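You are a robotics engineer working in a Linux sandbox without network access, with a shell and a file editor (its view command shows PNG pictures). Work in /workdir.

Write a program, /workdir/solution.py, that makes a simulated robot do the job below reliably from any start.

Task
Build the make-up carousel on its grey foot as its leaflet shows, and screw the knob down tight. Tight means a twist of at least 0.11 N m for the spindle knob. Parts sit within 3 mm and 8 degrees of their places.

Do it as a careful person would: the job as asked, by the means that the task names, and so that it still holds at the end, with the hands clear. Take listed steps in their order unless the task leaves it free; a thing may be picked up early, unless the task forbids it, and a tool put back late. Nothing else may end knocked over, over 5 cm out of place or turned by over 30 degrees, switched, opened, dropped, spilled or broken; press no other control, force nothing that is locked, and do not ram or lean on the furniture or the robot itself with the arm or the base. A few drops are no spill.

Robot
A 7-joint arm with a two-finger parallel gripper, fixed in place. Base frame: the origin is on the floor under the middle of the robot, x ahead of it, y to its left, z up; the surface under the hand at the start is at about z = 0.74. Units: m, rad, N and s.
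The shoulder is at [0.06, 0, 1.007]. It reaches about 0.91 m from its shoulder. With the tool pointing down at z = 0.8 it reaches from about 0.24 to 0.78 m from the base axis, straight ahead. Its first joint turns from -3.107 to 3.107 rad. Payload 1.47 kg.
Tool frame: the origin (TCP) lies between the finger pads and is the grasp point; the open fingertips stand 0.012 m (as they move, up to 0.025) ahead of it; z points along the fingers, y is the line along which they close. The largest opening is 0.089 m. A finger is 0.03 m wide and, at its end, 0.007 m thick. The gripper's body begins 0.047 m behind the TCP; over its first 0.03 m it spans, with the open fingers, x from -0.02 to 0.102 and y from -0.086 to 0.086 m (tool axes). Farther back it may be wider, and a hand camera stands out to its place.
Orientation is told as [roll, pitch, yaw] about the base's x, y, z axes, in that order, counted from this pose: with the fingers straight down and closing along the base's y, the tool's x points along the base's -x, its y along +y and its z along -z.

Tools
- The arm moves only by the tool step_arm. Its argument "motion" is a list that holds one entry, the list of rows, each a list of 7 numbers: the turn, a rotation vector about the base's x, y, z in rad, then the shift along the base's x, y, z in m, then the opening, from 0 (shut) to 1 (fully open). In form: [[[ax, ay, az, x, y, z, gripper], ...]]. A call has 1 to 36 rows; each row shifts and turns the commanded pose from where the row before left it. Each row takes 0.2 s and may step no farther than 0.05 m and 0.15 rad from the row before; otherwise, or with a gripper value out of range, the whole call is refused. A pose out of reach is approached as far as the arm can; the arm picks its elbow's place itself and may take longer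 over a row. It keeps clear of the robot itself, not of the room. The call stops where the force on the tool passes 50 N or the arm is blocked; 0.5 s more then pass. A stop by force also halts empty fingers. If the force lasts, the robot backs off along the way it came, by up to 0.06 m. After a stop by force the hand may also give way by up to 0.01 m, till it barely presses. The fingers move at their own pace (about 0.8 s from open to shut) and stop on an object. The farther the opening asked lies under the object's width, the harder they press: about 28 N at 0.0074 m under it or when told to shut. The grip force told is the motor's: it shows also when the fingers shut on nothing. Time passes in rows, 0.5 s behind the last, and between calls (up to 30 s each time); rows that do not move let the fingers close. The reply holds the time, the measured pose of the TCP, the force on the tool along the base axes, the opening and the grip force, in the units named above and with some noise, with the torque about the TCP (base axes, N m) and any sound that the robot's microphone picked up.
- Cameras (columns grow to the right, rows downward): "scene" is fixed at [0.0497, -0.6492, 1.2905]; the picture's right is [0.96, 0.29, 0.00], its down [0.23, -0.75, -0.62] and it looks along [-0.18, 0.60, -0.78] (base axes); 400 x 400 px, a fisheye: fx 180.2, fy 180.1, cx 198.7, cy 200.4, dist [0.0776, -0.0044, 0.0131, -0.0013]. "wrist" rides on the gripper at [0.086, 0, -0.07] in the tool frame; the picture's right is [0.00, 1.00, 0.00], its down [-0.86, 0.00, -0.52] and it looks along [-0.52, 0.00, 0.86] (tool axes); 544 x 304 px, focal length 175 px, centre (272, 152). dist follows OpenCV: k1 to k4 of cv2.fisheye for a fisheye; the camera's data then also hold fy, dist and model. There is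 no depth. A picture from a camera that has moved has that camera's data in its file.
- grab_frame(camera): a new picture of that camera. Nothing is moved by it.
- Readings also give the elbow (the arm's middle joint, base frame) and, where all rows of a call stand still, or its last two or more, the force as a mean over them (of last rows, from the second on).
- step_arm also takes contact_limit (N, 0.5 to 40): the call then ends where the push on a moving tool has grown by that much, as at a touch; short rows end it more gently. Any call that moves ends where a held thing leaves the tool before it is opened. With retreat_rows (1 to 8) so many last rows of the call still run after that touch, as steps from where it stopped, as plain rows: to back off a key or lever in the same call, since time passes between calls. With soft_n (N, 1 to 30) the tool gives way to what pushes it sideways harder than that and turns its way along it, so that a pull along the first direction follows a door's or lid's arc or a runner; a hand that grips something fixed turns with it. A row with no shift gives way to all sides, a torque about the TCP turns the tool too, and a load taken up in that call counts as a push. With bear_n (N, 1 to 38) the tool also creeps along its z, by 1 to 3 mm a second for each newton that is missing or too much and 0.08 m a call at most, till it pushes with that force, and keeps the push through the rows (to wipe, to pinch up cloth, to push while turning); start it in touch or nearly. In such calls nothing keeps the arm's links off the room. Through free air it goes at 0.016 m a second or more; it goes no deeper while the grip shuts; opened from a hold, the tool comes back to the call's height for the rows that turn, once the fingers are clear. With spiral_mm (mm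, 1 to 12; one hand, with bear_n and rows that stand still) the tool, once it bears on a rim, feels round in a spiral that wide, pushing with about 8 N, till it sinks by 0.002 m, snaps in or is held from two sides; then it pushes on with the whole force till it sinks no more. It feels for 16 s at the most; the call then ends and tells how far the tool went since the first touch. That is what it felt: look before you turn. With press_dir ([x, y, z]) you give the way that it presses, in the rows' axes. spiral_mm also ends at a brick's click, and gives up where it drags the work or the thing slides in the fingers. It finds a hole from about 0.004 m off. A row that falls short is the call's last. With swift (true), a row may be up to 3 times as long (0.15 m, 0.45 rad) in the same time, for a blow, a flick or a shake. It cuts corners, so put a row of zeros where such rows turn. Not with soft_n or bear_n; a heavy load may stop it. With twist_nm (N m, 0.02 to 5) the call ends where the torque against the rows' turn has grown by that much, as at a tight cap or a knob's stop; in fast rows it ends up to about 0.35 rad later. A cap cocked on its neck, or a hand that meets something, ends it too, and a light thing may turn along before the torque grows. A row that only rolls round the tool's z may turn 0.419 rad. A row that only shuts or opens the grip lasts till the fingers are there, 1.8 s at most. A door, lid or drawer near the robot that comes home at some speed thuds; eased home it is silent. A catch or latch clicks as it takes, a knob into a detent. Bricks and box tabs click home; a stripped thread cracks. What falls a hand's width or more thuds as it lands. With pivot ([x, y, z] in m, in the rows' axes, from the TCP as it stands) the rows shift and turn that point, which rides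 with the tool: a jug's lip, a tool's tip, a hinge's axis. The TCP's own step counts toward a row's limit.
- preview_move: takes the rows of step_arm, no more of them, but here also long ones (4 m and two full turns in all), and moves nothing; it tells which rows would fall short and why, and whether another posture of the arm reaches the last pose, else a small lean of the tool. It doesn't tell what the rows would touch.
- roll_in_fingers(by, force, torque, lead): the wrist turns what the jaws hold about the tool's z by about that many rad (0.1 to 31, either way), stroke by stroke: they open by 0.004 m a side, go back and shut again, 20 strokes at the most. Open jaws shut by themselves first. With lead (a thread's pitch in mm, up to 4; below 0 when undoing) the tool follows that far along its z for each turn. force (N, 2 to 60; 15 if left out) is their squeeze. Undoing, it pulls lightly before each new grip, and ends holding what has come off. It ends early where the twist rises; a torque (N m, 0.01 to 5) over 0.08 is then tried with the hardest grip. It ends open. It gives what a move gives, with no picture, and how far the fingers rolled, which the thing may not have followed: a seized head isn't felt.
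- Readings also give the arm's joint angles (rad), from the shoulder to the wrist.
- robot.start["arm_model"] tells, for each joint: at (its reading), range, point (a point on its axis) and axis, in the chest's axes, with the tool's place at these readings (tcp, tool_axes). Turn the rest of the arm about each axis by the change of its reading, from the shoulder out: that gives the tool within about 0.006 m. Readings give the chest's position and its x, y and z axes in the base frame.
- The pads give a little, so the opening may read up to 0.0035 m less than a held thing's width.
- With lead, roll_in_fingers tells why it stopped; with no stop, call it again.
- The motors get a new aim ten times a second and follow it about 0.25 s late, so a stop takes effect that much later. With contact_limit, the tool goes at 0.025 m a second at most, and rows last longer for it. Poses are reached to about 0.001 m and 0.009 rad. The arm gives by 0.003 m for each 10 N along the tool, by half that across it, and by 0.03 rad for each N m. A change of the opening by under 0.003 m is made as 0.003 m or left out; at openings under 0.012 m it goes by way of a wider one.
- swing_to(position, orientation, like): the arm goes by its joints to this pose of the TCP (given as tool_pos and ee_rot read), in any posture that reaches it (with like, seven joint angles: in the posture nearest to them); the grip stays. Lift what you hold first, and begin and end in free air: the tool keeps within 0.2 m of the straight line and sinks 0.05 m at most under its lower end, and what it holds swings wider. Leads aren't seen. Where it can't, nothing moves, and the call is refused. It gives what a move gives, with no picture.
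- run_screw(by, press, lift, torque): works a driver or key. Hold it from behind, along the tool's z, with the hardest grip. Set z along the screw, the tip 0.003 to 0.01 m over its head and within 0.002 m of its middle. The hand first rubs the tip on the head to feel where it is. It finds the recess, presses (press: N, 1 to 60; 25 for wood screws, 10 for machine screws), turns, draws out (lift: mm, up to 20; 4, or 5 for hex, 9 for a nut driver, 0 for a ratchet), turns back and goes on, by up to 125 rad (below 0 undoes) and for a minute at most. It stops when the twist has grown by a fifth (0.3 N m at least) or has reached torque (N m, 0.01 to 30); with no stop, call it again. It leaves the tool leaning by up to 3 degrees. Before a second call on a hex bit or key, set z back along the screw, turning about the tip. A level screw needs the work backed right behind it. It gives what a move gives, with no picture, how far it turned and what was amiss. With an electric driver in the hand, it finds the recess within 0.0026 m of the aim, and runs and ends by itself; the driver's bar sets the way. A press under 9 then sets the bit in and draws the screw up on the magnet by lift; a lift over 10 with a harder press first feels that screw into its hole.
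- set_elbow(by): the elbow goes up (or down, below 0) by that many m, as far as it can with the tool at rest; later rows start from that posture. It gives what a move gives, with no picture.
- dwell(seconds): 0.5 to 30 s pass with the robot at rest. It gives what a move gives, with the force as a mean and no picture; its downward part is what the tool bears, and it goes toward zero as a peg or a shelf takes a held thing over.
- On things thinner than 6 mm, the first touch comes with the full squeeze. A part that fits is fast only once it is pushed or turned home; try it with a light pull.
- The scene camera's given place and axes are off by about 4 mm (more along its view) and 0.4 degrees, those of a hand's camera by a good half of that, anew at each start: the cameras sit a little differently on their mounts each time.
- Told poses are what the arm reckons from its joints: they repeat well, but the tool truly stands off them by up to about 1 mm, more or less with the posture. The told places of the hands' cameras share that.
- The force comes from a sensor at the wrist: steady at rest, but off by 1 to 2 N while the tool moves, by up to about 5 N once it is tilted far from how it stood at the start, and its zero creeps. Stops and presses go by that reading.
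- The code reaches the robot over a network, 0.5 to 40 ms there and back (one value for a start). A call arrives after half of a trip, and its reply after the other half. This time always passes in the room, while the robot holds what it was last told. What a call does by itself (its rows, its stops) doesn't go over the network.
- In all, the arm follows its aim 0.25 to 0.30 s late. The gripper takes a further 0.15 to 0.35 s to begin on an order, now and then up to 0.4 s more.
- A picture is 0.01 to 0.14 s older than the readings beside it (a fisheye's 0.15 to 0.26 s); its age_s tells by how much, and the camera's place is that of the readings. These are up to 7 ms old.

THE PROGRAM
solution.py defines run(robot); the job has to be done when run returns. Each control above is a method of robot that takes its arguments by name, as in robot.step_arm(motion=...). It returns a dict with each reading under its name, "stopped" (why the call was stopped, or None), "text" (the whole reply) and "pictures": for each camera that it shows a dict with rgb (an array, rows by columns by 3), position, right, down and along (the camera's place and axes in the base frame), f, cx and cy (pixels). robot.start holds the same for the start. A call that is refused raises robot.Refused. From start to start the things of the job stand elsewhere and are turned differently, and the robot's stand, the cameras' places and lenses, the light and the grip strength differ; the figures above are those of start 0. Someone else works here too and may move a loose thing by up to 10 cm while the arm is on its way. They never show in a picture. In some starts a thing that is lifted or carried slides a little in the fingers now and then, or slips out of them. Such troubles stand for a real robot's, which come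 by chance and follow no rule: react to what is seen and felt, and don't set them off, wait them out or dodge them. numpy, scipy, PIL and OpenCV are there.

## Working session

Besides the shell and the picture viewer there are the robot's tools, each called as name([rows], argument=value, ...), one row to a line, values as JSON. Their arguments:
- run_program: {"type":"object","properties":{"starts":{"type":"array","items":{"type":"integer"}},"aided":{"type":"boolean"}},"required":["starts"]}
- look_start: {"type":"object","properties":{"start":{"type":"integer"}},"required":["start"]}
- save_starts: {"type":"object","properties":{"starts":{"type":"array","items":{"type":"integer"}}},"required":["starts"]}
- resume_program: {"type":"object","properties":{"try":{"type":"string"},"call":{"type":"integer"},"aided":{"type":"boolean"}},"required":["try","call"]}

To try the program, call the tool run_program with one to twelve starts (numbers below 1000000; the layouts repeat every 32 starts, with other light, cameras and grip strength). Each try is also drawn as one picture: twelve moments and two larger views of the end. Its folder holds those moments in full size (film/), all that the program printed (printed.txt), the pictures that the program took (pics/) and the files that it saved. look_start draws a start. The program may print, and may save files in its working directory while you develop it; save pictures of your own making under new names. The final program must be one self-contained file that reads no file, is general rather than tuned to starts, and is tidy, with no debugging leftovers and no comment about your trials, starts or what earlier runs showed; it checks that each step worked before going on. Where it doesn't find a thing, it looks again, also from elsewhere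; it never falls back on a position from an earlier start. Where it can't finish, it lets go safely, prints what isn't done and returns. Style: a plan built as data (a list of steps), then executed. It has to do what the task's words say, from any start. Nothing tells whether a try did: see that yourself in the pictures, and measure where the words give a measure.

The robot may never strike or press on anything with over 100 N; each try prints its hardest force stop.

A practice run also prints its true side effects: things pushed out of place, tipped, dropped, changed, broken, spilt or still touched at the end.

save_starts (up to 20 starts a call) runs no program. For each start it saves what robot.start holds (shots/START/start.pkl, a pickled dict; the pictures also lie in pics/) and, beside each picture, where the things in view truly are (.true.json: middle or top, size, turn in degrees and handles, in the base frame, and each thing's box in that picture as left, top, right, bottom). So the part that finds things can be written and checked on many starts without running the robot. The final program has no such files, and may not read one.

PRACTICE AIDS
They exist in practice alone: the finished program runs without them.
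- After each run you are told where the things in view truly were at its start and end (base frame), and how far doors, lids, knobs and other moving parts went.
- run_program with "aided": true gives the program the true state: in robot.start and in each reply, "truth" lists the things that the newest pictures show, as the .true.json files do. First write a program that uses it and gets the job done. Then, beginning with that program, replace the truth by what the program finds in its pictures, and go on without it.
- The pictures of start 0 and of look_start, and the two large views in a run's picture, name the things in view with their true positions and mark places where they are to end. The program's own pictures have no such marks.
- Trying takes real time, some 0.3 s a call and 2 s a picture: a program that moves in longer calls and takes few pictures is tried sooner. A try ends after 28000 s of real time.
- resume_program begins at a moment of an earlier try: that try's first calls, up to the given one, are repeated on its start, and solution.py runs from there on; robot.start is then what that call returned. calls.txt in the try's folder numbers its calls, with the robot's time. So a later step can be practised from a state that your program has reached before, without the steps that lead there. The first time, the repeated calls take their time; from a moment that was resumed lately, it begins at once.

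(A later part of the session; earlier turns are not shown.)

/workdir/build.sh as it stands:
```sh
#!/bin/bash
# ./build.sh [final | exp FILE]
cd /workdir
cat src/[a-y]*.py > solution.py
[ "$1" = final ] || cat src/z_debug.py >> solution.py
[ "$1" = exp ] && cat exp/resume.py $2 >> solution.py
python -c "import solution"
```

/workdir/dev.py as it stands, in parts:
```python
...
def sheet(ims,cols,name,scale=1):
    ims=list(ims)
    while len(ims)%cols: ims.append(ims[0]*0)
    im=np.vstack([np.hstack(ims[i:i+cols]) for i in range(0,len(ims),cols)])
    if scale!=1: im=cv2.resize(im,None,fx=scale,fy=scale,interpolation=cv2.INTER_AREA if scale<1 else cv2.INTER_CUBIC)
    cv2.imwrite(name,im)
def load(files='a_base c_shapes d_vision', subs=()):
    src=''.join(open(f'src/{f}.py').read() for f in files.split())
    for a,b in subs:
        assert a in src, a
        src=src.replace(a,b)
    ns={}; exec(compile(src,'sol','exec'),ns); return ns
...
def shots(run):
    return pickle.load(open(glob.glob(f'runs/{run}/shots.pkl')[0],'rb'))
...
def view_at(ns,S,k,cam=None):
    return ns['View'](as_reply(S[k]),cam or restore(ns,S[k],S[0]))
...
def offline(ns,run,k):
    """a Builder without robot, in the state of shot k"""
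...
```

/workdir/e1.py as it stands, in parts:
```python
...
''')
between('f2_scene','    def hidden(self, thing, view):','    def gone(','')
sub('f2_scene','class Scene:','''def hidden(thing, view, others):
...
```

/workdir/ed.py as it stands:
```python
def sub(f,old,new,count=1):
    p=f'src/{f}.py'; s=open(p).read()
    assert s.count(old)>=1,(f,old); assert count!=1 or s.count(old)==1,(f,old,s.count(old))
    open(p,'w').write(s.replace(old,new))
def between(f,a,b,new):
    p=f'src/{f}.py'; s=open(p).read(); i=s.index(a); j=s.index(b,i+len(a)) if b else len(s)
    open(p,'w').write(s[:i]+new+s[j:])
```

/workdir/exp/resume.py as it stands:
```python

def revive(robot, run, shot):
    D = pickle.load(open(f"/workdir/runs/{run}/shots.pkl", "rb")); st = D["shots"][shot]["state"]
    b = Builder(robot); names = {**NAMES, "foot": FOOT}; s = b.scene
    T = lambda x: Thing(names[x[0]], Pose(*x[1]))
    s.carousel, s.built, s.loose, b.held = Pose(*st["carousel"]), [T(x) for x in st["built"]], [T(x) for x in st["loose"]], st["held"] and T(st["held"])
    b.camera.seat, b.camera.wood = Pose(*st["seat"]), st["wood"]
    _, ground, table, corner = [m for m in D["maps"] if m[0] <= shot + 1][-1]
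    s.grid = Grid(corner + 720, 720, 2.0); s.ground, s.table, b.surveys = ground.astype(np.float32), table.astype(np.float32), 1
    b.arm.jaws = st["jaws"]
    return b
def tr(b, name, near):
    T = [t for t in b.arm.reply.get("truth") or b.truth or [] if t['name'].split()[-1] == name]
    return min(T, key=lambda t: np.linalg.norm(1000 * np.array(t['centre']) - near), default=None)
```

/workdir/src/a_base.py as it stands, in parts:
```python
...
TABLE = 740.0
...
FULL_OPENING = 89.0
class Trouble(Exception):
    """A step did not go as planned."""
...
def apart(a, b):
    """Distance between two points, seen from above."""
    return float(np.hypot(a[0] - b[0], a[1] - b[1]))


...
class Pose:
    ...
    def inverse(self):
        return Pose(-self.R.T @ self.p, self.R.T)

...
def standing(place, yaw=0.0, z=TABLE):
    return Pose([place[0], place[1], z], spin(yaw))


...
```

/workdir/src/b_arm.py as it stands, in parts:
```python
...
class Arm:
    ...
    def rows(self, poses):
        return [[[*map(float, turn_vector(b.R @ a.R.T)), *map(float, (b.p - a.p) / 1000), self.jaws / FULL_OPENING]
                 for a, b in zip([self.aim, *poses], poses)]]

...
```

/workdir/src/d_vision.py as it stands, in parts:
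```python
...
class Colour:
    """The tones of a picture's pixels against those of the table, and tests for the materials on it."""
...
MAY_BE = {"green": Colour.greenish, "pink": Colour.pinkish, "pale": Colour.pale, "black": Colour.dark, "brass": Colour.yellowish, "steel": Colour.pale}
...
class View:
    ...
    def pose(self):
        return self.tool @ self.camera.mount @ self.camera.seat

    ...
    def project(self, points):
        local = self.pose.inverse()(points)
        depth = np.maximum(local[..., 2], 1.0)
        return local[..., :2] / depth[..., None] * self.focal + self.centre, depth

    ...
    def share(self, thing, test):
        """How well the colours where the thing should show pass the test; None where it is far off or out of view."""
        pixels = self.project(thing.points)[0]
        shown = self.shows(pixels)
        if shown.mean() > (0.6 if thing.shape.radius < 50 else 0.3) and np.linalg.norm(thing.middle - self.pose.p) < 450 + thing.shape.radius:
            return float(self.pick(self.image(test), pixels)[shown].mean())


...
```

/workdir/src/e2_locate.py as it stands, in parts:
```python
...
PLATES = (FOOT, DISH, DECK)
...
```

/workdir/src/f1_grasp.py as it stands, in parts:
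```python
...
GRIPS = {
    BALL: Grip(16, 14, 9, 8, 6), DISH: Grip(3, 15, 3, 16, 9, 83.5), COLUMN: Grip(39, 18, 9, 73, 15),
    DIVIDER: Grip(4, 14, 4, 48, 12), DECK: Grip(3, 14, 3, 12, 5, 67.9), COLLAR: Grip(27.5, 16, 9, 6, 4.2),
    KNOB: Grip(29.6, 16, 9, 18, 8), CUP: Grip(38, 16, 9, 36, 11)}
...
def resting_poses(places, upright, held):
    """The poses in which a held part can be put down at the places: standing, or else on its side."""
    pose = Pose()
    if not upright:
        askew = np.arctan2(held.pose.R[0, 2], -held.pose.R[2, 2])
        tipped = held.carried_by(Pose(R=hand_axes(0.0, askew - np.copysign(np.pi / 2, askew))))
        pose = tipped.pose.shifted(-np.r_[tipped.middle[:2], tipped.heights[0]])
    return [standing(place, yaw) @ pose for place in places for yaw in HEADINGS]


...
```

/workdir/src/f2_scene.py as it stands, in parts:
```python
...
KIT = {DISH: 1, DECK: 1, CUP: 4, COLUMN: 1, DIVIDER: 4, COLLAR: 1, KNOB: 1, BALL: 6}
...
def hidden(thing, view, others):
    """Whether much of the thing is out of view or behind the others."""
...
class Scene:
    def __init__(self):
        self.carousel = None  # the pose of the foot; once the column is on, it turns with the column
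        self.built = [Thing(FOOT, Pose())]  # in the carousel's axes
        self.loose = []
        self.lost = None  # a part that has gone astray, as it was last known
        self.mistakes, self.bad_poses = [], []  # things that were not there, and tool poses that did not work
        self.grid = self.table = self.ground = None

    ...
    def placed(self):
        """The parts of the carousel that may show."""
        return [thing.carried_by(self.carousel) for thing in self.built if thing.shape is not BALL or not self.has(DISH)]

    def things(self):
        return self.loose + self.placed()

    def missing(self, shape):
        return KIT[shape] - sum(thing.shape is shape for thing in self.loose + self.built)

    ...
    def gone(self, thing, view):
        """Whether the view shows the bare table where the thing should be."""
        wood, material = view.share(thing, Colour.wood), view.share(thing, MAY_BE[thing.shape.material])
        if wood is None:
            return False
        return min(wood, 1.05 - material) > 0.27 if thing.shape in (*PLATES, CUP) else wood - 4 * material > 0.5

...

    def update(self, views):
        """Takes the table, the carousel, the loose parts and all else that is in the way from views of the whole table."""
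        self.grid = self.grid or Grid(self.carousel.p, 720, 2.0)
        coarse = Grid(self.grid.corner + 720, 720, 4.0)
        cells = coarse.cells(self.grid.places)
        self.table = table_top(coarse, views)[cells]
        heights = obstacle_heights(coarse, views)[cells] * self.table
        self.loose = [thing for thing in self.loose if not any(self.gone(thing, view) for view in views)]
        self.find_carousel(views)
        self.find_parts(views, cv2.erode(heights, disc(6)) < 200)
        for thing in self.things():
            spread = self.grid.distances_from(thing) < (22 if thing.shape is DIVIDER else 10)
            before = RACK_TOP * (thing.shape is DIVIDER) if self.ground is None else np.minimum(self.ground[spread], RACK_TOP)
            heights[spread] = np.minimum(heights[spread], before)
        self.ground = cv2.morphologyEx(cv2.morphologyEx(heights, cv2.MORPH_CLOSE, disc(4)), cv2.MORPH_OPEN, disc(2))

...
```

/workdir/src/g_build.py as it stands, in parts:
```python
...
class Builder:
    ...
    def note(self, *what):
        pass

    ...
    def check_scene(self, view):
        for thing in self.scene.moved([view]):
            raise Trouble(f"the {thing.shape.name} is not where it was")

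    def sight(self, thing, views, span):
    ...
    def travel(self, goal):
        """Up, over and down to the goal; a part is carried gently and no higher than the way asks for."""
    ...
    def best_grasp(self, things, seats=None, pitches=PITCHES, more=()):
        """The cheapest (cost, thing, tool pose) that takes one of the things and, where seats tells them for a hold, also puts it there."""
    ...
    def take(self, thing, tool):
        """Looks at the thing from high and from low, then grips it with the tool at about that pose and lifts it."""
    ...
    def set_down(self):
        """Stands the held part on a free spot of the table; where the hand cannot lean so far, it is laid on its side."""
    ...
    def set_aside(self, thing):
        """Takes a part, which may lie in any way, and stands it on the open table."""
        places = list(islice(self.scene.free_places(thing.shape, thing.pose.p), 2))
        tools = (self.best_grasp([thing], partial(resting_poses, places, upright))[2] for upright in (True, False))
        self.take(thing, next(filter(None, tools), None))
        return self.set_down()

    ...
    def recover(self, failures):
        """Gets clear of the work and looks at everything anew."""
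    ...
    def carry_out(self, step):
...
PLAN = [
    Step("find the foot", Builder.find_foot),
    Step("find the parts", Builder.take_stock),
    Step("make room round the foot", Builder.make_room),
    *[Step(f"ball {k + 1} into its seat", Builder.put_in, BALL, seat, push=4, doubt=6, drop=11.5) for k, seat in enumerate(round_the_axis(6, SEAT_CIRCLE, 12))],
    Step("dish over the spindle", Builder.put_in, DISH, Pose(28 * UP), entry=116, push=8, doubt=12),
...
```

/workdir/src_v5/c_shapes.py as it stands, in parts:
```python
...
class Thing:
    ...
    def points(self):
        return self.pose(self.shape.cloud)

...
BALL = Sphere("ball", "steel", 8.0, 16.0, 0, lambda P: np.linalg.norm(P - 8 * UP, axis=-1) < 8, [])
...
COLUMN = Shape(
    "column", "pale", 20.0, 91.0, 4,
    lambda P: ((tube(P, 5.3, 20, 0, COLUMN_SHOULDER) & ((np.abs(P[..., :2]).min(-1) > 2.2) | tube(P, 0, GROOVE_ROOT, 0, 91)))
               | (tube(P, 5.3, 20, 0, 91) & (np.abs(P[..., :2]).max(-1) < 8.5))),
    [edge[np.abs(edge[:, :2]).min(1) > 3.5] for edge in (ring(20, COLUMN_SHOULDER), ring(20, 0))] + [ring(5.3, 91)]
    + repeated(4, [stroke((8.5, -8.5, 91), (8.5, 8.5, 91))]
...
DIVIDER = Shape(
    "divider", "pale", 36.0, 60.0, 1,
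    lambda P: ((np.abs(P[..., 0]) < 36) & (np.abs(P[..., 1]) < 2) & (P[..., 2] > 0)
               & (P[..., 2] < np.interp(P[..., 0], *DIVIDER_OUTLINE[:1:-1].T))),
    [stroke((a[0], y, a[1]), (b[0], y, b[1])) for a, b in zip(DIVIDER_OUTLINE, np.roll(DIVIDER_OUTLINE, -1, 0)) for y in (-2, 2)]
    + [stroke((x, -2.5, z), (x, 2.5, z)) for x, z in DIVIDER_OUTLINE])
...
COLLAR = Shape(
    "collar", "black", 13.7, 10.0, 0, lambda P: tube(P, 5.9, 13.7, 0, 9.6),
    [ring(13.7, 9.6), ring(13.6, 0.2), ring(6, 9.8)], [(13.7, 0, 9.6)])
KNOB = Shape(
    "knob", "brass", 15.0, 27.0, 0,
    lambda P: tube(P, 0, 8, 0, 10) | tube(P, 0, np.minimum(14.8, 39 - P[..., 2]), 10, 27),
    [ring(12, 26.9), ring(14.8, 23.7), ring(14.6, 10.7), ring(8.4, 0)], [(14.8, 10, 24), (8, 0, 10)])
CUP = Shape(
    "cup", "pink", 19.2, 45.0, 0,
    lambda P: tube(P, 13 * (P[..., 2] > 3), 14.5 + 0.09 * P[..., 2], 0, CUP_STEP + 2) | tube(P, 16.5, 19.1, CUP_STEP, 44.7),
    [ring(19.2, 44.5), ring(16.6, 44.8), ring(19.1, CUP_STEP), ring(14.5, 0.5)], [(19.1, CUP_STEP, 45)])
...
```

```bash
cd /workdir; grep -E "surveyed|TROUBLE" runs/039_start3/log.txt | head -8 | cut -c1-150; cat > t34.py <<'E'
import dev,numpy as np,cv2,sys
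ns=dev.load(dev.ALL); globals().update({k:v for k,v in ns.items() if not k.startswith('__')})
np.set_printoptions(suppress=True,precision=2,linewidth=200)
run=sys.argv[1]; ims=[]
for k in map(int,sys.argv[2:]):
    b,S=dev.offline(ns,run,k); v=dev.view_at(ns,S,k); im=v.rgb[...,::-1].copy()
    for t in b.scene.things():
        u=v.project(t.points[::7])[0]; g=b.scene.gone(t,v)
        if g: print(k,t.shape.name,t.pose.p,v.share(t,Colour.wood),v.share(t,MAY_BE[t.shape.material]))
        for x in u[np.abs(u).max(1)<600]: cv2.circle(im,tuple(np.round(x).astype(int)),0,(0,0,255) if g else (255,0,0),-1)
    ims+=[v.rgb[...,::-1],im]
dev.sheet(ims,2,'v/a.png',1.4)
E
python t34.py 039_start3 36
```

```text
[38 #12 c37] surveyed missing {} moved [] carousel [164.25 511.44 740.  ] r[-0.0, 0.0, -0.327]
[55 #13 c41] TROUBLE the foot is not where it was || []
[86 #24 c75] surveyed missing {} moved [] carousel [200.88 546.48 740.  ] r[-0.0, 0.0, -0.349]
[126 #35 c108] surveyed missing {} moved [] carousel [201.23 546.57 740.  ] r[0.0, 0.0, -0.356]
[134 #36 c112] TROUBLE the cup is not where it was || []
[174 #47 c148] surveyed missing {} moved [] carousel [200.76 546.31 740.  ] r[0.0, 0.0, -0.358]
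[212 #58 c181] surveyed missing {} moved [] carousel [200.98 546.31 740.  ] r[0.0, 0.0, -0.358]
[220 #59 c185] TROUBLE the cup is not where it was || []
36 cup [106.47 292.88 740.  ] 0.29940420389175415 0.06876334547996521
```

View /workdir/v/a.png

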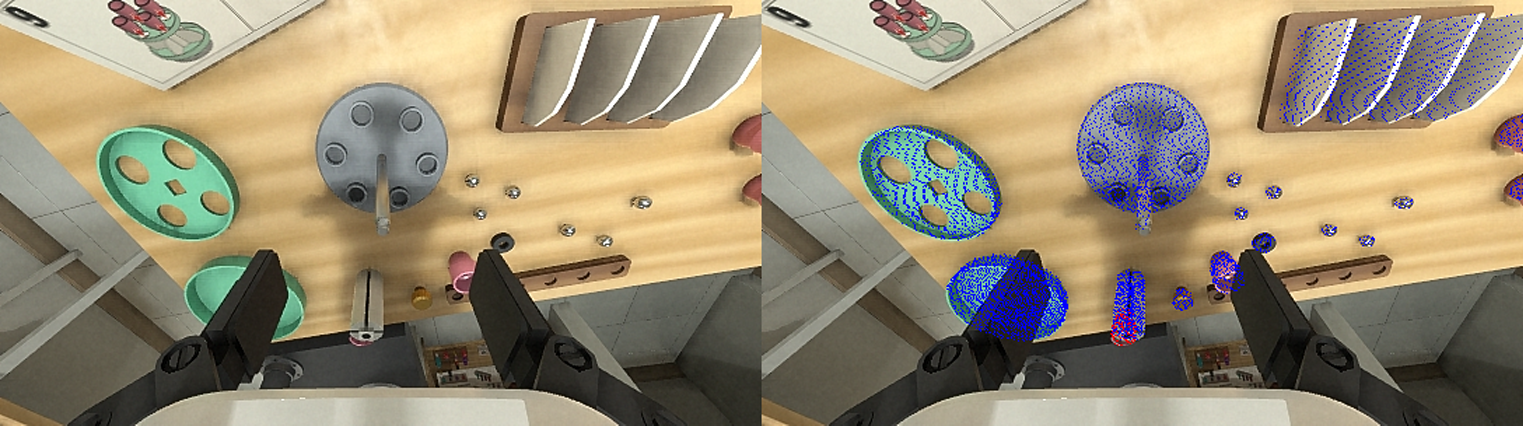

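```bash
cd /workdir && python - <<'E'
from ed import *
between('f2_scene','        return min(wood, 1.05 - material)','    def update(','''        bare = min(wood, 1.05 - material) > 0.27 if thing.shape in (*PLATES, CUP) else wood - 4 * material > 0.5
        others = [other for other in self.things() if apart(other.pose.p, thing.pose.p) > 15 and thing.shape not in PLATES]
        return bare and not hidden(thing, view, others)

    def moved(self, views):
        """The things that one of the views misses, but for those that were missed before and then found in their place."""
        return [thing for thing in self.loose + self.placed()[:1] if thing not in self.missed and any(self.gone(thing, view) for view in views)]

''')
sub('f2_scene',"        self.mistakes, self.bad_poses = [], []  # things that were not there, and tool poses that did not work\n","""        self.mistakes, self.missed = [], []  # things that a close look did not find, and those that a passing look did not
        self.bad_poses = []  # tool poses that did not work
""")
sub('g_build','''        for thing in self.scene.moved([view]):
''','''        for thing in self.scene.moved([view]):
            self.scene.missed.append(thing)
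''')
E
cat > exp/drop3.py <<'E'
def _run(robot):
    b = Builder(robot); s, arm = b.scene, b.arm
    for step in PLAN[:2]: b.carry_out(step)
    rng = np.random.default_rng(int(abs(s.carousel.p[0])) + SEED)
    go = arm.go
    for k, shape in enumerate(ORDER):
        b.note("STEP", shape.name, k)
        try:
            things = [t for t in s.loose if t.shape is shape]
            cost, thing, tool = b.best_grasp(things[rng.integers(len(things)):][:1])
            if thing is None: continue
            b.take(thing, tool)
            def dropping(poses):
                if len(poses) < 4 or apart(poses[0].p, poses[-1].p) < 30: return go(poses)
                poses = poses[:34]; rows = arm.rows(poses); n = int(rng.uniform(0.0, 0.5) * len(poses)); rows[0] = rows[0][:n + 4]
                for row in rows[0][n:]: row[-1] = min(1, (GRIPS[shape].width + 12) / FULL_OPENING)
                arm.note(robot.step_arm(motion=rows)); arm.aim, arm.jaws = arm.pose, GRIPS[shape].width + 12
                raise Trouble("dropped")
            arm.go = dropping
            b.travel(standing(s.carousel.p, thing.pose.yaw, TABLE + 190) @ b.held.pose.inverse())
        except Trouble as e:
            if str(e) != "dropped": b.note("TROUBLE", e)
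        arm.go = go
        def tidy(b, step):
            if b.held: b.set_down()
            if s.missing(shape): raise Trouble("missing")
            for t in list(s.loose):
                if t.pose.tilt > 0.02 or t.pose.p[2] > TABLE + 7 or (t.shape is shape and t is s.loose[-1]):
                    t = b.set_aside(t); b.take(t, b.best_grasp([t])[2]); b.set_down()
        for failures in range(1, 8, 2):
            try: b.recover(failures); tidy(b, None); b.note("STEP", "OK"); break
            except Trouble as e: b.note("TROUBLE", e)
        else:
            b.note("STEP", "FAILED"); KIT[shape] -= s.missing(shape); s.lost = None
SEED = 0
ORDER = [DIVIDER, KNOB, COLUMN, BALL, DIVIDER, COLLAR, CUP]
E
./build.sh exp exp/drop3.py
```

```text
(no output)
```

run_program(starts=[5,6], aided=true)

```text
start 5: the program ran to its end; ended at 2266 s after 1462 calls; force stops 0; side effects: none; picture: runs/040_start5/film.png
truly, at the start (base frame, m): carousel foot middle [0.43, -0.174, 0.812], turned -80.0 degrees; turntable dish middle [0.309, 0.073, 0.752], turned 72.0 degrees; grooved column middle [0.306, -0.104, 0.785], turned -167.0 degrees; dish divider middle [0.483, -0.34, 0.775], turned 178.0 degrees; dish divider middle [0.482, -0.38, 0.775], turned 178.0 degrees; dish divider middle [0.481, -0.42, 0.775], turned 178.0 degrees; dish divider middle [0.48, -0.46, 0.775], turned 178.0 degrees; cup deck middle [0.506, 0.05, 0.748], turned -92.0 degrees; brush cup middle [0.554, -0.215, 0.762], turned 134.0 degrees; brush cup middle [0.386, -0.387, 0.762], turned -145.0 degrees; brush cup middle [0.525, -0.573, 0.762], turned 5.0 degrees; brush cup middle [0.389, -0.456, 0.762], turned -141.0 degrees; bearing ball middle [0.319, -0.222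, 0.748], turned 65.0 degrees; bearing ball middle [0.322, -0.36, 0.748], turned -50.0 degrees; bearing ball middle [0.319, -0.399, 0.748], turned 49.0 degrees; bearing ball middle [0.447, -0.293, 0.748], turned -71.0 degrees
truly, at the end (base frame, m): carousel foot middle [0.43, -0.174, 0.812], turned -80.0 degrees; grooved column middle [0.655, 0.047, 0.76], turned -15.0 degrees; dish divider middle [0.484, -0.338, 0.775], turned 178.0 degrees; dish divider middle [0.483, -0.38, 0.775], turned 178.0 degrees; dish divider middle [0.481, -0.42, 0.775], turned 178.0 degrees; dish divider middle [0.435, -0.335, 0.772], turned 122.0 degrees; brush cup middle [0.554, -0.215, 0.762], turned 134.0 degrees; brush cup middle [0.384, -0.387, 0.762], turned -143.0 degrees; brush cup middle [0.525, -0.573, 0.762], turned 5.0 degrees; brush cup middle [0.399, -0.543, 0.762], turned -29.0 degrees; bearing ball middle [0.319, -0.222, 0.748], turned 65.0 degrees; bearing ball middle [0.318, -0.365, 0.748], turned -38.0 degrees; bearing ball middle [0.319, -0.399, 0.748], turned 49.0 degrees; bearing ball middle [0.328, -0.492, 0.748], turned -86.0 degrees; bearing ball middle [0.242, -0.536, 0.748], turned 132.0 degrees; spindle collar middle [0.316, -0.582, 0.745], turned -55.0 degrees
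truly, parts that move: light switch rocker turns from -7 (shut) to 7 (open) degrees: 7 at the start, 7 to 7 on the way, 7 at the end

start 6: the program ran to its end; ended at 2342 s after 1560 calls; force stops 0; side effects: none; picture: runs/040_start6/film.png
truly, at the start (base frame, m): carousel foot middle [0.448, 0.311, 0.812], turned -34.0 degrees; turntable dish middle [0.205, 0.387, 0.752], turned -51.0 degrees; grooved column middle [0.3, 0.288, 0.785], turned 43.0 degrees; dish divider middle [0.628, 0.253, 0.775], turned -114.0 degrees; dish divider middle [0.664, 0.236, 0.775], turned -114.0 degrees; dish divider middle [0.701, 0.22, 0.775], turned -114.0 degrees; dish divider middle [0.737, 0.204, 0.775], turned -114.0 degrees; cup deck middle [0.374, 0.512, 0.748], turned 128.0 degrees; brush cup middle [0.553, 0.072, 0.762], turned 6.0 degrees; brush cup middle [0.586, -0.03, 0.762], turned -54.0 degrees; brush cup middle [0.574, 0.154, 0.762], turned -40.0 degrees; brush cup middle [0.62, 0.107, 0.762], turned 43.0 degrees; bearing ball middle [0.55, 0.259, 0.748], turned -145.0 degrees; bearing ball middle [0.652, -0.036, 0.748], turned 19.0 degrees; bearing ball middle [0.617, 0.01, 0.748], turned 173.0 degrees; bearing ball middle [0.387, 0.22, 0.748], turned 43.0 degrees
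truly, at the end (base frame, m): carousel foot middle [0.448, 0.311, 0.812], turned -34.0 degrees; turntable dish middle [0.205, 0.387, 0.752], turned -51.0 degrees; grooved column middle [0.676, 0.04, 0.785], turned -60.0 degrees; dish divider middle [0.628, 0.253, 0.775], turned -114.0 degrees; dish divider middle [0.664, 0.236, 0.775], turned -114.0 degrees; dish divider middle [0.699, 0.221, 0.775], turned -114.0 degrees; dish divider middle [0.653, 0.254, 0.782], turned -114.0 degrees; cup deck middle [0.374, 0.512, 0.748], turned 128.0 degrees; brush cup middle [0.553, 0.072, 0.762], turned 6.0 degrees; brush cup middle [0.246, 0.259, 0.758], turned -30.0 degrees; brush cup middle [0.572, 0.14, 0.762], turned -23.0 degrees; brush cup middle [0.62, 0.107, 0.762], turned 43.0 degrees; bearing ball middle [0.387, 0.22, 0.748], turned 43.0 degrees; spindle knob middle [0.68, -0.122, 0.753], turned 79.0 degrees; ball block middle [0.445, 0.064, 0.746], turned -45.0 degrees; divider block middle [0.68, 0.229, 0.748], turned -24.0 degrees
```

```bash
cd /workdir && cat > dl.sh <<'E'
#!/bin/bash
for f in runs/$1*/log.txt; do echo "== $f"; grep -E "STEP [^f]|stray|set down|TROUBLE|touched|Error|SEATED|^cpu" $f | sed -e 's/ r\[[^]]*\]//' -e 's/^\[[0-9]* /[/' -e 's/ || \[\]//' -e '/set down/s/ | err.*//' | cut -c1-${2:-135}; done
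E
chmod +x dl.sh; ./dl.sh 040
```

```text
== runs/040_start5/log.txt
[#15 c50] STEP divider 0
[#25 c92] stray divider [ 484.87 -460.26  788.13] 0.12 [ 485.8  -450.56  778.  ] | err [ 2.2 13.3 -3.8] mytilt 99 yaw 179 tilt 0
[#28 c105] stray divider [ 483.79 -464.85  779.88] 0.12 [ 501.8  -394.56  743.  ] | err [  4.3 -19.4 -10.9] mytilt 122 yaw 180 tilt 0
[#31 c117] stray divider [ 519.69 -421.33  770.16] 0.10 [ 465.8  -350.56  743.  ] | err [ 8.8 -0.6 -2.8] mytilt 86 yaw -88 tilt 0
[#45 c168] set down divider [ 350. -574.  740.]
[#48 c185] set down divider [ 350. -574.  740.]
[#48 c185] STEP OK
[#48 c185] STEP knob 1
[#55 c213] UNSEATED knob 3 
[#68 c254] touched 5.81 [-1.   0.7  2.1]
[#68 c254] TROUBLE the knob is in the way of the fingers || ["stopped in row 11: the force on the tool changed by as much as was asked;
[#74 c281] stray knob [ 416.39 -393.49  749.09] 0.27 [ 416.46 -374.75  753.  ]
[#87 c323] touched 6.01 [-1.  -0.1  1.5]
[#87 c323] TROUBLE the knob is in the way of the fingers || ["stopped in row 11: the force on the tool changed by as much as was asked;
[#93 c349] stray knob [ 434.19 -379.09  754.2 ] 0.35 [ 417.08 -376.78  743.  ]
[#104 c383] TROUBLE the knob is out of the hand's reach
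[#110 c410] stray knob [ 434.57 -379.77  754.33] 0.34 [ 416.7  -375.46  748.  ]
[#121 c444] TROUBLE the knob is out of the hand's reach
[#121 c444] STEP FAILED
[#121 c444] STEP column 2
[#128 c472] UNSEATED column 3  | err [122.4 -90.1  57.5] mytilt 0 yaw 26 tilt 90
[#131 c485] stray column [ 338.59 -117.72  759.95] 0.67 [ 321.73 -111.41  758.  ] | err [-0.3 -0.2 -0.1] mytilt 90 yaw 0 tilt 90
[#145 c536] set down column [709.5   54.09 759.83]
[#145 c536] TROUBLE the column is only half turned over
[#151 c564] stray column [710.31  51.22 760.25] 0.61 [636.  46. 753.] | err [-0.2 -0.8  0.1] mytilt 90 yaw 0 tilt 90
[#165 c615] set down column [677.63  81.82 753.52]
[#165 c615] TROUBLE the column is only half turned over
[#171 c642] stray column [672.03  81.99 760.39] 0.65 [646.   8. 758.] | err [ 0.7 -0.5  0.1] mytilt 90 yaw -0 tilt 90
[#185 c693] set down column [676.18  33.73 816.96]
[#185 c693] TROUBLE the column is only half turned over
[#191 c721] stray column [710.13  26.89 760.2 ] 0.57 [650.  22. 758.] | err [ 0.7 -0.   1.1] mytilt 90 yaw 0 tilt 90
[#205 c772] set down column [668.04  91.56 753.44]
[#205 c772] TROUBLE the column is only half turned over
[#205 c772] STEP FAILED
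[#205 c772] STEP ball 3
[#211 c801] UNSEATED ball 3  | err [155.5  30.3  12. ] mytilt 0 yaw 0 tilt 0
[#211 c801] UNSEATED ball 3  | err [147.6  77.7  12. ] mytilt 0 yaw 0 tilt 0
[#211 c801] UNSEATED ball 3  | err [102.6  94.4  12. ] mytilt 0 yaw 0 tilt 0
[#211 c801] UNSEATED ball 3  | err [65.6 63.9 12. ] mytilt 0 yaw 0 tilt 0
[#211 c801] UNSEATED ball 3  | err [73.5 16.5 12. ] mytilt 0 yaw 0 tilt 0
[#211 c801] UNSEATED ball 3  | err [118.5  -0.2  12. ] mytilt 0 yaw 0 tilt 0
[#214 c813] stray ball [ 444.86 -255.94  740.  ] 0.82 [ 445.86 -254.94  753.  ] | err [ 0.9 -0.9  0. ] mytilt 0 yaw 0 tilt 21
[#227 c863] set down ball [ 328. -492.  740.]
[#229 c880] set down ball [ 328. -492.  740.]
[#229 c880] STEP OK
[#229 c880] STEP divider 4
[#239 c921] stray divider [ 420.52 -349.55  753.47] 0.20 [ 435.77 -340.41  753.  ] | err [ 6.4 -2.7 -0.5] mytilt 53 yaw -4 tilt 45
[#242 c933] stray divider [ 421.68 -350.91  749.91] 0.43 [ 487.77 -364.41  743.  ] | err [ 1.4 -0.9 -0.6] mytilt 44 yaw -2 tilt 45
[#253 c967] TROUBLE the divider is out of the hand's reach
[#259 c994] stray divider [ 421.23 -351.18  751.81] 0.33 [ 432.36 -331.92  748.  ] | err [ 2.8 -1.  -0.3] mytilt 48 yaw -1 tilt 45
[#270 c1028] TROUBLE the divider is out of the hand's reach
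[#276 c1055] stray divider [ 421.11 -351.25  749.9 ] 0.38 [ 429.78 -328.05  753.  ] | err [ 1.8 -0.4 -2.1] mytilt 48 yaw -0 tilt 45
[#287 c1089] TROUBLE the divider is out of the hand's reach
[#293 c1116] stray divider [ 421.91 -352.19  753.19] 0.20 [ 428.84 -327.37  753.  ] | err [ 6.2 -3.3 -0.4] mytilt 52 yaw -2 tilt 45
[#296 c1129] stray divider [ 421.42 -350.66  751.16] 0.34 [ 464.84 -371.37  743.  ] | err [ 1.8 -1.8  0.8] mytilt 44 yaw -2 tilt 45
[#307 c1163] TROUBLE the divider is out of the hand's reach
[#307 c1163] STEP FAILED
[#307 c1163] STEP collar 5
[#317 c1205] stray collar [ 465.63 -514.7   740.  ] 0.63 [ 462.47 -517.64  743.  ] | err [-0.4 -0.7  0. ] mytilt 0 yaw 0 tilt 0
[#331 c1256] set down collar [ 316. -582.  740.]
[#334 c1273] set down collar [ 316. -582.  740.]
[#334 c1273] STEP OK
[#334 c1273] STEP cup 6
[#344 c1313] stray cup [ 346.71 -355.72  759.43] 0.55 [ 318.38 -336.4   743.  ] | err [ 0.3 -0.4  1.3] mytilt 90 yaw 0 tilt 90
[#358 c1364] set down cup [ 394.48 -561.87  753.03]
[#358 c1364] TROUBLE the cup is only half turned over
[#364 c1393] stray cup [ 392.85 -548.24  758.83] 0.61 [ 396. -534.  748.] | err [-0.7 -0.4  0.9] mytilt 90 yaw 0 tilt 90
[#378 c1445] set down cup [ 398. -544.  740.]
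[#381 c1462] set down cup [ 398. -544.  740.]
[#381 c1462] STEP OK
cpu 117
== runs/040_start6/log.txt
[#15 c51] STEP divider 0
[#25 c92] stray divider [642.56 257.35 755.35] 0.18 [657.82 264.29 748.  ] | err [  5.9   8.9 -19.5] mytilt 90 yaw -1 tilt 0
[#28 c105] stray divider [788.6  336.21 769.97] 0.33 [765.82 344.29 753.  ] | err [ 68.3 138.9  -8.5] mytilt 97 yaw 160 tilt 0
[#39 c139] TROUBLE the divider is out of the hand's reach
[#45 c170] stray divider [783.52 332.17 774.58] 0.31 [765.28 346.89 768.  ] | err [ 62.9 134.7  -3. ] mytilt 95 yaw -16 tilt 0
[#56 c204] TROUBLE the divider is out of the hand's reach
[#62 c235] stray divider [786.5  334.51 770.68] 0.31 [767.86 346.68 753.  ] | err [ 65.4 136.7  -6.5] mytilt 94 yaw -19 tilt 0
[#73 c269] TROUBLE the divider is out of the hand's reach
[#79 c299] stray divider [785.83 333.85 772.93] 0.30 [766.39 348.66 763.  ] | err [ 65.8 136.8  -5.5] mytilt 97 yaw 160 tilt 0
[#90 c333] TROUBLE the divider is out of the hand's reach
[#90 c333] STEP FAILED
[#90 c333] STEP knob 1
[#97 c361] UNSEATED knob 3  | err [103.5  76.4 141.8] mytilt 0 yaw 0 tilt 0
[#100 c374] stray knob [343.7  235.24 740.  ] 0.65 [339.83 235.22 743.  ] | err [-0.3  0.2  0.5] mytilt 0 yaw 0 tilt 0
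[#114 c425] set down knob [ 680. -122.  740.]
[#117 c442] set down knob [ 680. -122.  740.]
[#117 c442] STEP OK
[#117 c442] STEP column 2
[#124 c471] UNSEATED column 3  | err [133.7  15.3  57.5] mytilt 0 yaw -39 tilt 90
[#127 c484] stray column [359.25 300.45 759.9 ] 0.70 [311.75 291.05 758.  ] | err [-0.1  0.4 -0. ] mytilt 90 yaw 0 tilt 90
[#141 c537] set down column [676.  40. 740.]
[#144 c554] set down column [676.  40. 740.]
[#144 c554] STEP OK
[#144 c554] STEP ball 3
[#150 c581] UNSEATED ball 3  | err [-105.4   40.5   12. ] mytilt 0 yaw 0 tilt 25
[#150 c581] UNSEATED ball 3  | err [-102.2   88.4   12. ] mytilt 0 yaw 0 tilt 25
[#150 c581] UNSEATED ball 3  | err [ 64.  139.1  12. ] mytilt 0 yaw 0 tilt 0
[#150 c581] UNSEATED ball 3  | err [ 20.9 118.   12. ] mytilt 0 yaw 0 tilt 0
[#150 c581] UNSEATED ball 3  | err [17.6 70.1 12. ] mytilt 0 yaw 0 tilt 0
[#150 c581] UNSEATED ball 3  | err [57.5 43.3 12. ] mytilt 0 yaw 0 tilt 0
[#153 c594] stray ball [593.72 244.37 740.  ] 0.44 [595.72 243.37 743.  ] | err [0.7 0.4 0. ] mytilt 0 yaw 0 tilt 25
[#164 c628] TROUBLE the ball is out of the hand's reach
[#170 c656] stray ball [592.72 245.37 740.  ] 0.44 [593.72 244.37 753.  ] | err [-0.3  1.4  0. ] mytilt 0 yaw 0 tilt 25
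[#181 c690] TROUBLE the ball is out of the hand's reach
[#187 c720] stray ball [593.72 244.37 740.  ] 0.46 [592.72 245.37 748.  ] | err [0.7 0.4 0. ] mytilt 0 yaw 0 tilt 25
[#198 c754] TROUBLE the ball is out of the hand's reach
[#204 c784] stray ball [592.72 245.37 740.  ] 0.45 [593.72 244.37 753.  ] | err [-0.3  1.4  0. ] mytilt 0 yaw 0 tilt 25
[#215 c818] TROUBLE the ball is out of the hand's reach
[#215 c818] STEP FAILED
[#215 c818] STEP divider 4
[#217 c827] TROUBLE the divider is not in the fingers
[#224 c856] stray divider [615.86 270.64 791.17] 0.18 [638.84 269.27 758.  ] | err [ 7.  -3.3 -9.9] mytilt 118 yaw 8 tilt 0
[#227 c869] stray divider [626.6  265.23 803.29] 0.19 [690.84 245.27 743.  ] | err [19.9 -6.2  4.5] mytilt 113 yaw 1 tilt 0
[#230 c882] stray divider [783.74 332.2  777.9 ] 0.34 [766.84 341.27 753.  ] | err [ 65.9 134.3  -0.2] mytilt 96 yaw 163 tilt 0
[#241 c916] TROUBLE the divider is out of the hand's reach
[#247 c944] stray divider [783.6  332.75 775.05] 0.28 [768.91 347.34 758.  ] | err [ 61.9 131.4  -0.1] mytilt 90 yaw 164 tilt 0
[#250 c959] stray divider [614.62 268.62 790.06] 0.17 [632.91 251.34 763.  ] | err [  5.7  -4.  -12. ] mytilt 120 yaw 8 tilt 0
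[#251 c965] TROUBLE the camera cannot get there
[#257 c997] stray divider [783.98 332.86 774.81] 0.30 [768.91 347.34 758.  ] | err [ 62.1 131.2  -0. ] mytilt 90 yaw 163 tilt 0
[#268 c1031] TROUBLE the divider is out of the hand's reach
[#274 c1058] stray divider [783.67 332.54 775.22] 0.29 [769.06 348.22 753.  ] | err [ 61.8 131.    0.3] mytilt 90 yaw 163 tilt 0
[#277 c1072] stray divider [616.52 268.89 792.34] 0.18 [641.06 264.22 768.  ] | err [  7.1  -4.6 -10. ] mytilt 121 yaw 5 tilt 0
[#278 c1078] TROUBLE the camera cannot get there
[#278 c1078] STEP FAILED
[#278 c1078] STEP collar 5
[#288 c1120] stray collar [503.64 134.38 747.61] 0.54 [508.98 137.62 748.  ]
[#301 c1162] touched 6.12 [ 2.  -0.2 -1.2]
[#301 c1162] TROUBLE the collar is in the way of the fingers || ["stopped in row 11: the force on the tool changed by as much as was as
[#307 c1188] stray collar [503.54 134.37 747.72] 0.53 [510.05 136.85 748.  ]
[#321 c1241] set down collar [248. 514. 740.]
[#324 c1258] set down collar [248. 514. 740.]
[#324 c1258] STEP OK
[#324 c1258] STEP cup 6
[#334 c1298] stray cup [499.42 196.55 759.05] 0.62 [494.03 206.44 758.  ] | err [-0.5  0.6  1.1] mytilt 90 yaw 0 tilt 90
[#348 c1349] set down cup [256.18 277.86 775.57]
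[#348 c1349] TROUBLE the cup is only half turned over
[#354 c1376] stray cup [257.05 278.94 759.34] 0.66 [246. 248. 758.] | err [-0.3  0.5  1.2] mytilt 90 yaw 0 tilt 90
[#367 c1418] touched 5.54 [-0.2  0.   2.4]
[#367 c1418] TROUBLE the cup is in the way of the fingers || ["stopped in row 22: the force on the tool changed by as much as was asked
[#373 c1447] stray cup [256.85 279.1  759.3 ] 0.64 [241.6  250.49 743.  ] | err [-0.4  0.6  1.2] mytilt 90 yaw 0 tilt 90
[#386 c1489] touched 5.13 [-0.3  0.3  3. ]
[#386 c1489] TROUBLE the cup is in the way of the fingers || ["stopped in row 22: the force on the tool changed by as much as was asked
[#392 c1518] stray cup [257.01 279.03 759.3 ] 0.64 [241.27 250.02 753.  ] | err [-0.2  0.5  1.2] mytilt 90 yaw 0 tilt 90
[#405 c1560] touched 5.43 [0.3 0.  2.3]
[#405 c1560] TROUBLE the cup is in the way of the fingers || ["stopped in row 22: the force on the tool changed by as much as was asked
[#405 c1560] STEP FAILED
cpu 115
```

```bash
cd /workdir; sed -i 's/askew - np.copysign(np.pi \/ 2, askew)/np.copysign(np.pi \/ 2, askew) - askew/' src/f1_grasp.py; for f in $(grep -l -E "LOST|no longer|left the" runs/02*/log.txt runs/031*/log.txt runs/03[78]*/log.txt 2>/dev/null); do echo == $f; grep -B4 -m2 -E "LOST" $f | sed -e 's/ r\[[^]]*\]//g' | cut -c1-200; done; grep -h -i -E "slip|slid|fell|drop" runs/02[89]*/printed.txt runs/031*/printed.txt | head
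```

```text
== runs/024_start1/log.txt
[1078 #130 c652]   level 13 False 23.76 [-0.66  2.25  5.  ]
[1078 #130 c652] lowered 23.76
[1079 #130 c653] TROUBLE the cup does not go in || []
[1082 #130 c656] TROUBLE stopped in row 3: the held thing left the tool; the commanded pose is now the measured one || ['stopped in row 3: the held thing left the tool; the commanded pose is now the m
[1082 #131 c657] LOST cup [ 8.55 -0.01 53.49] view
== runs/029_start2/log.txt
[371 #57 c255] sight column [470.1  104.35 740.  ] 0.75 | err [0.1 0.3 0.5] yaw -0 tilt 0
[377 #58 c259] gripped column [ 0.61  0.41 82.5 ] 0.70 | err [0.5 0.2 0.5] yaw 0 tilt 0
[379 #58 c260] seat cost 0.30
[382 #58 c262] TROUBLE stopped in row 5: the held thing left the tool; the commanded pose is now the measured one || ['stopped in row 5: the held thing left the tool; the commanded pose is now the mea
[382 #59 c263] LOST column [ 0.61  0.41 82.5 ] [ 521.6  251.5 1005.3] 
== runs/031_start6/log.txt
[1045 #112 c582] STEP cup 3 into its hole
[1052 #113 c586] sight cup [619.9  107.48 740.  ] 0.73 | err [-0.1  0.5  0.5] yaw 0 tilt 0
[1054 #114 c588] sight cup [620.03 107.23 740.  ] 0.63 | err [0.  0.2 0.5] yaw 0 tilt 0
[1060 #114 c591] TROUBLE the cup is not in the fingers || []
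[1060 #115 c592] LOST cup [-0.05  0.   49.2 ] [620.1 107.3 789.2] 
== runs/031_start7/log.txt
[485 #65 c308] sight divider [419.89 551.44 745.  ] 0.34 | err [-1.1  0.4 -0. ] yaw 0 tilt 0
[491 #66 c312] gripped divider [-0.4  -0.05 60.6 ] 0.36 | err [-1.7  0.4  0. ] yaw 0 tilt 0
[493 #66 c313] seat cost 1.11
[496 #66 c315] TROUBLE stopped in row 6: the held thing left the tool; the commanded pose is now the measured one || ['stopped in row 6: the held thing left the tool; the commanded pose is now the mea
[496 #67 c316] LOST divider [-0.4  -0.05 60.6 ] [369.8 543.  845. ] 
```

```bash
cd /workdir && python - <<'E'
import dev,numpy as np,cv2
ims=[]
for run,ks in (('040_start5',(72,73,74,240,241,242)),('040_start6',(23,24,25,151,152,153))):
    S=dev.shots(run)['shots']
    for k in ks:
        im=S[k]['pic']['rgb'][...,::-1].copy(); cv2.putText(im,str(k),(3,14),0,.5,(0,0,255)); ims.append(im)
dev.sheet(ims,3,'v/a.png')
E
```

```text
(no output)
```

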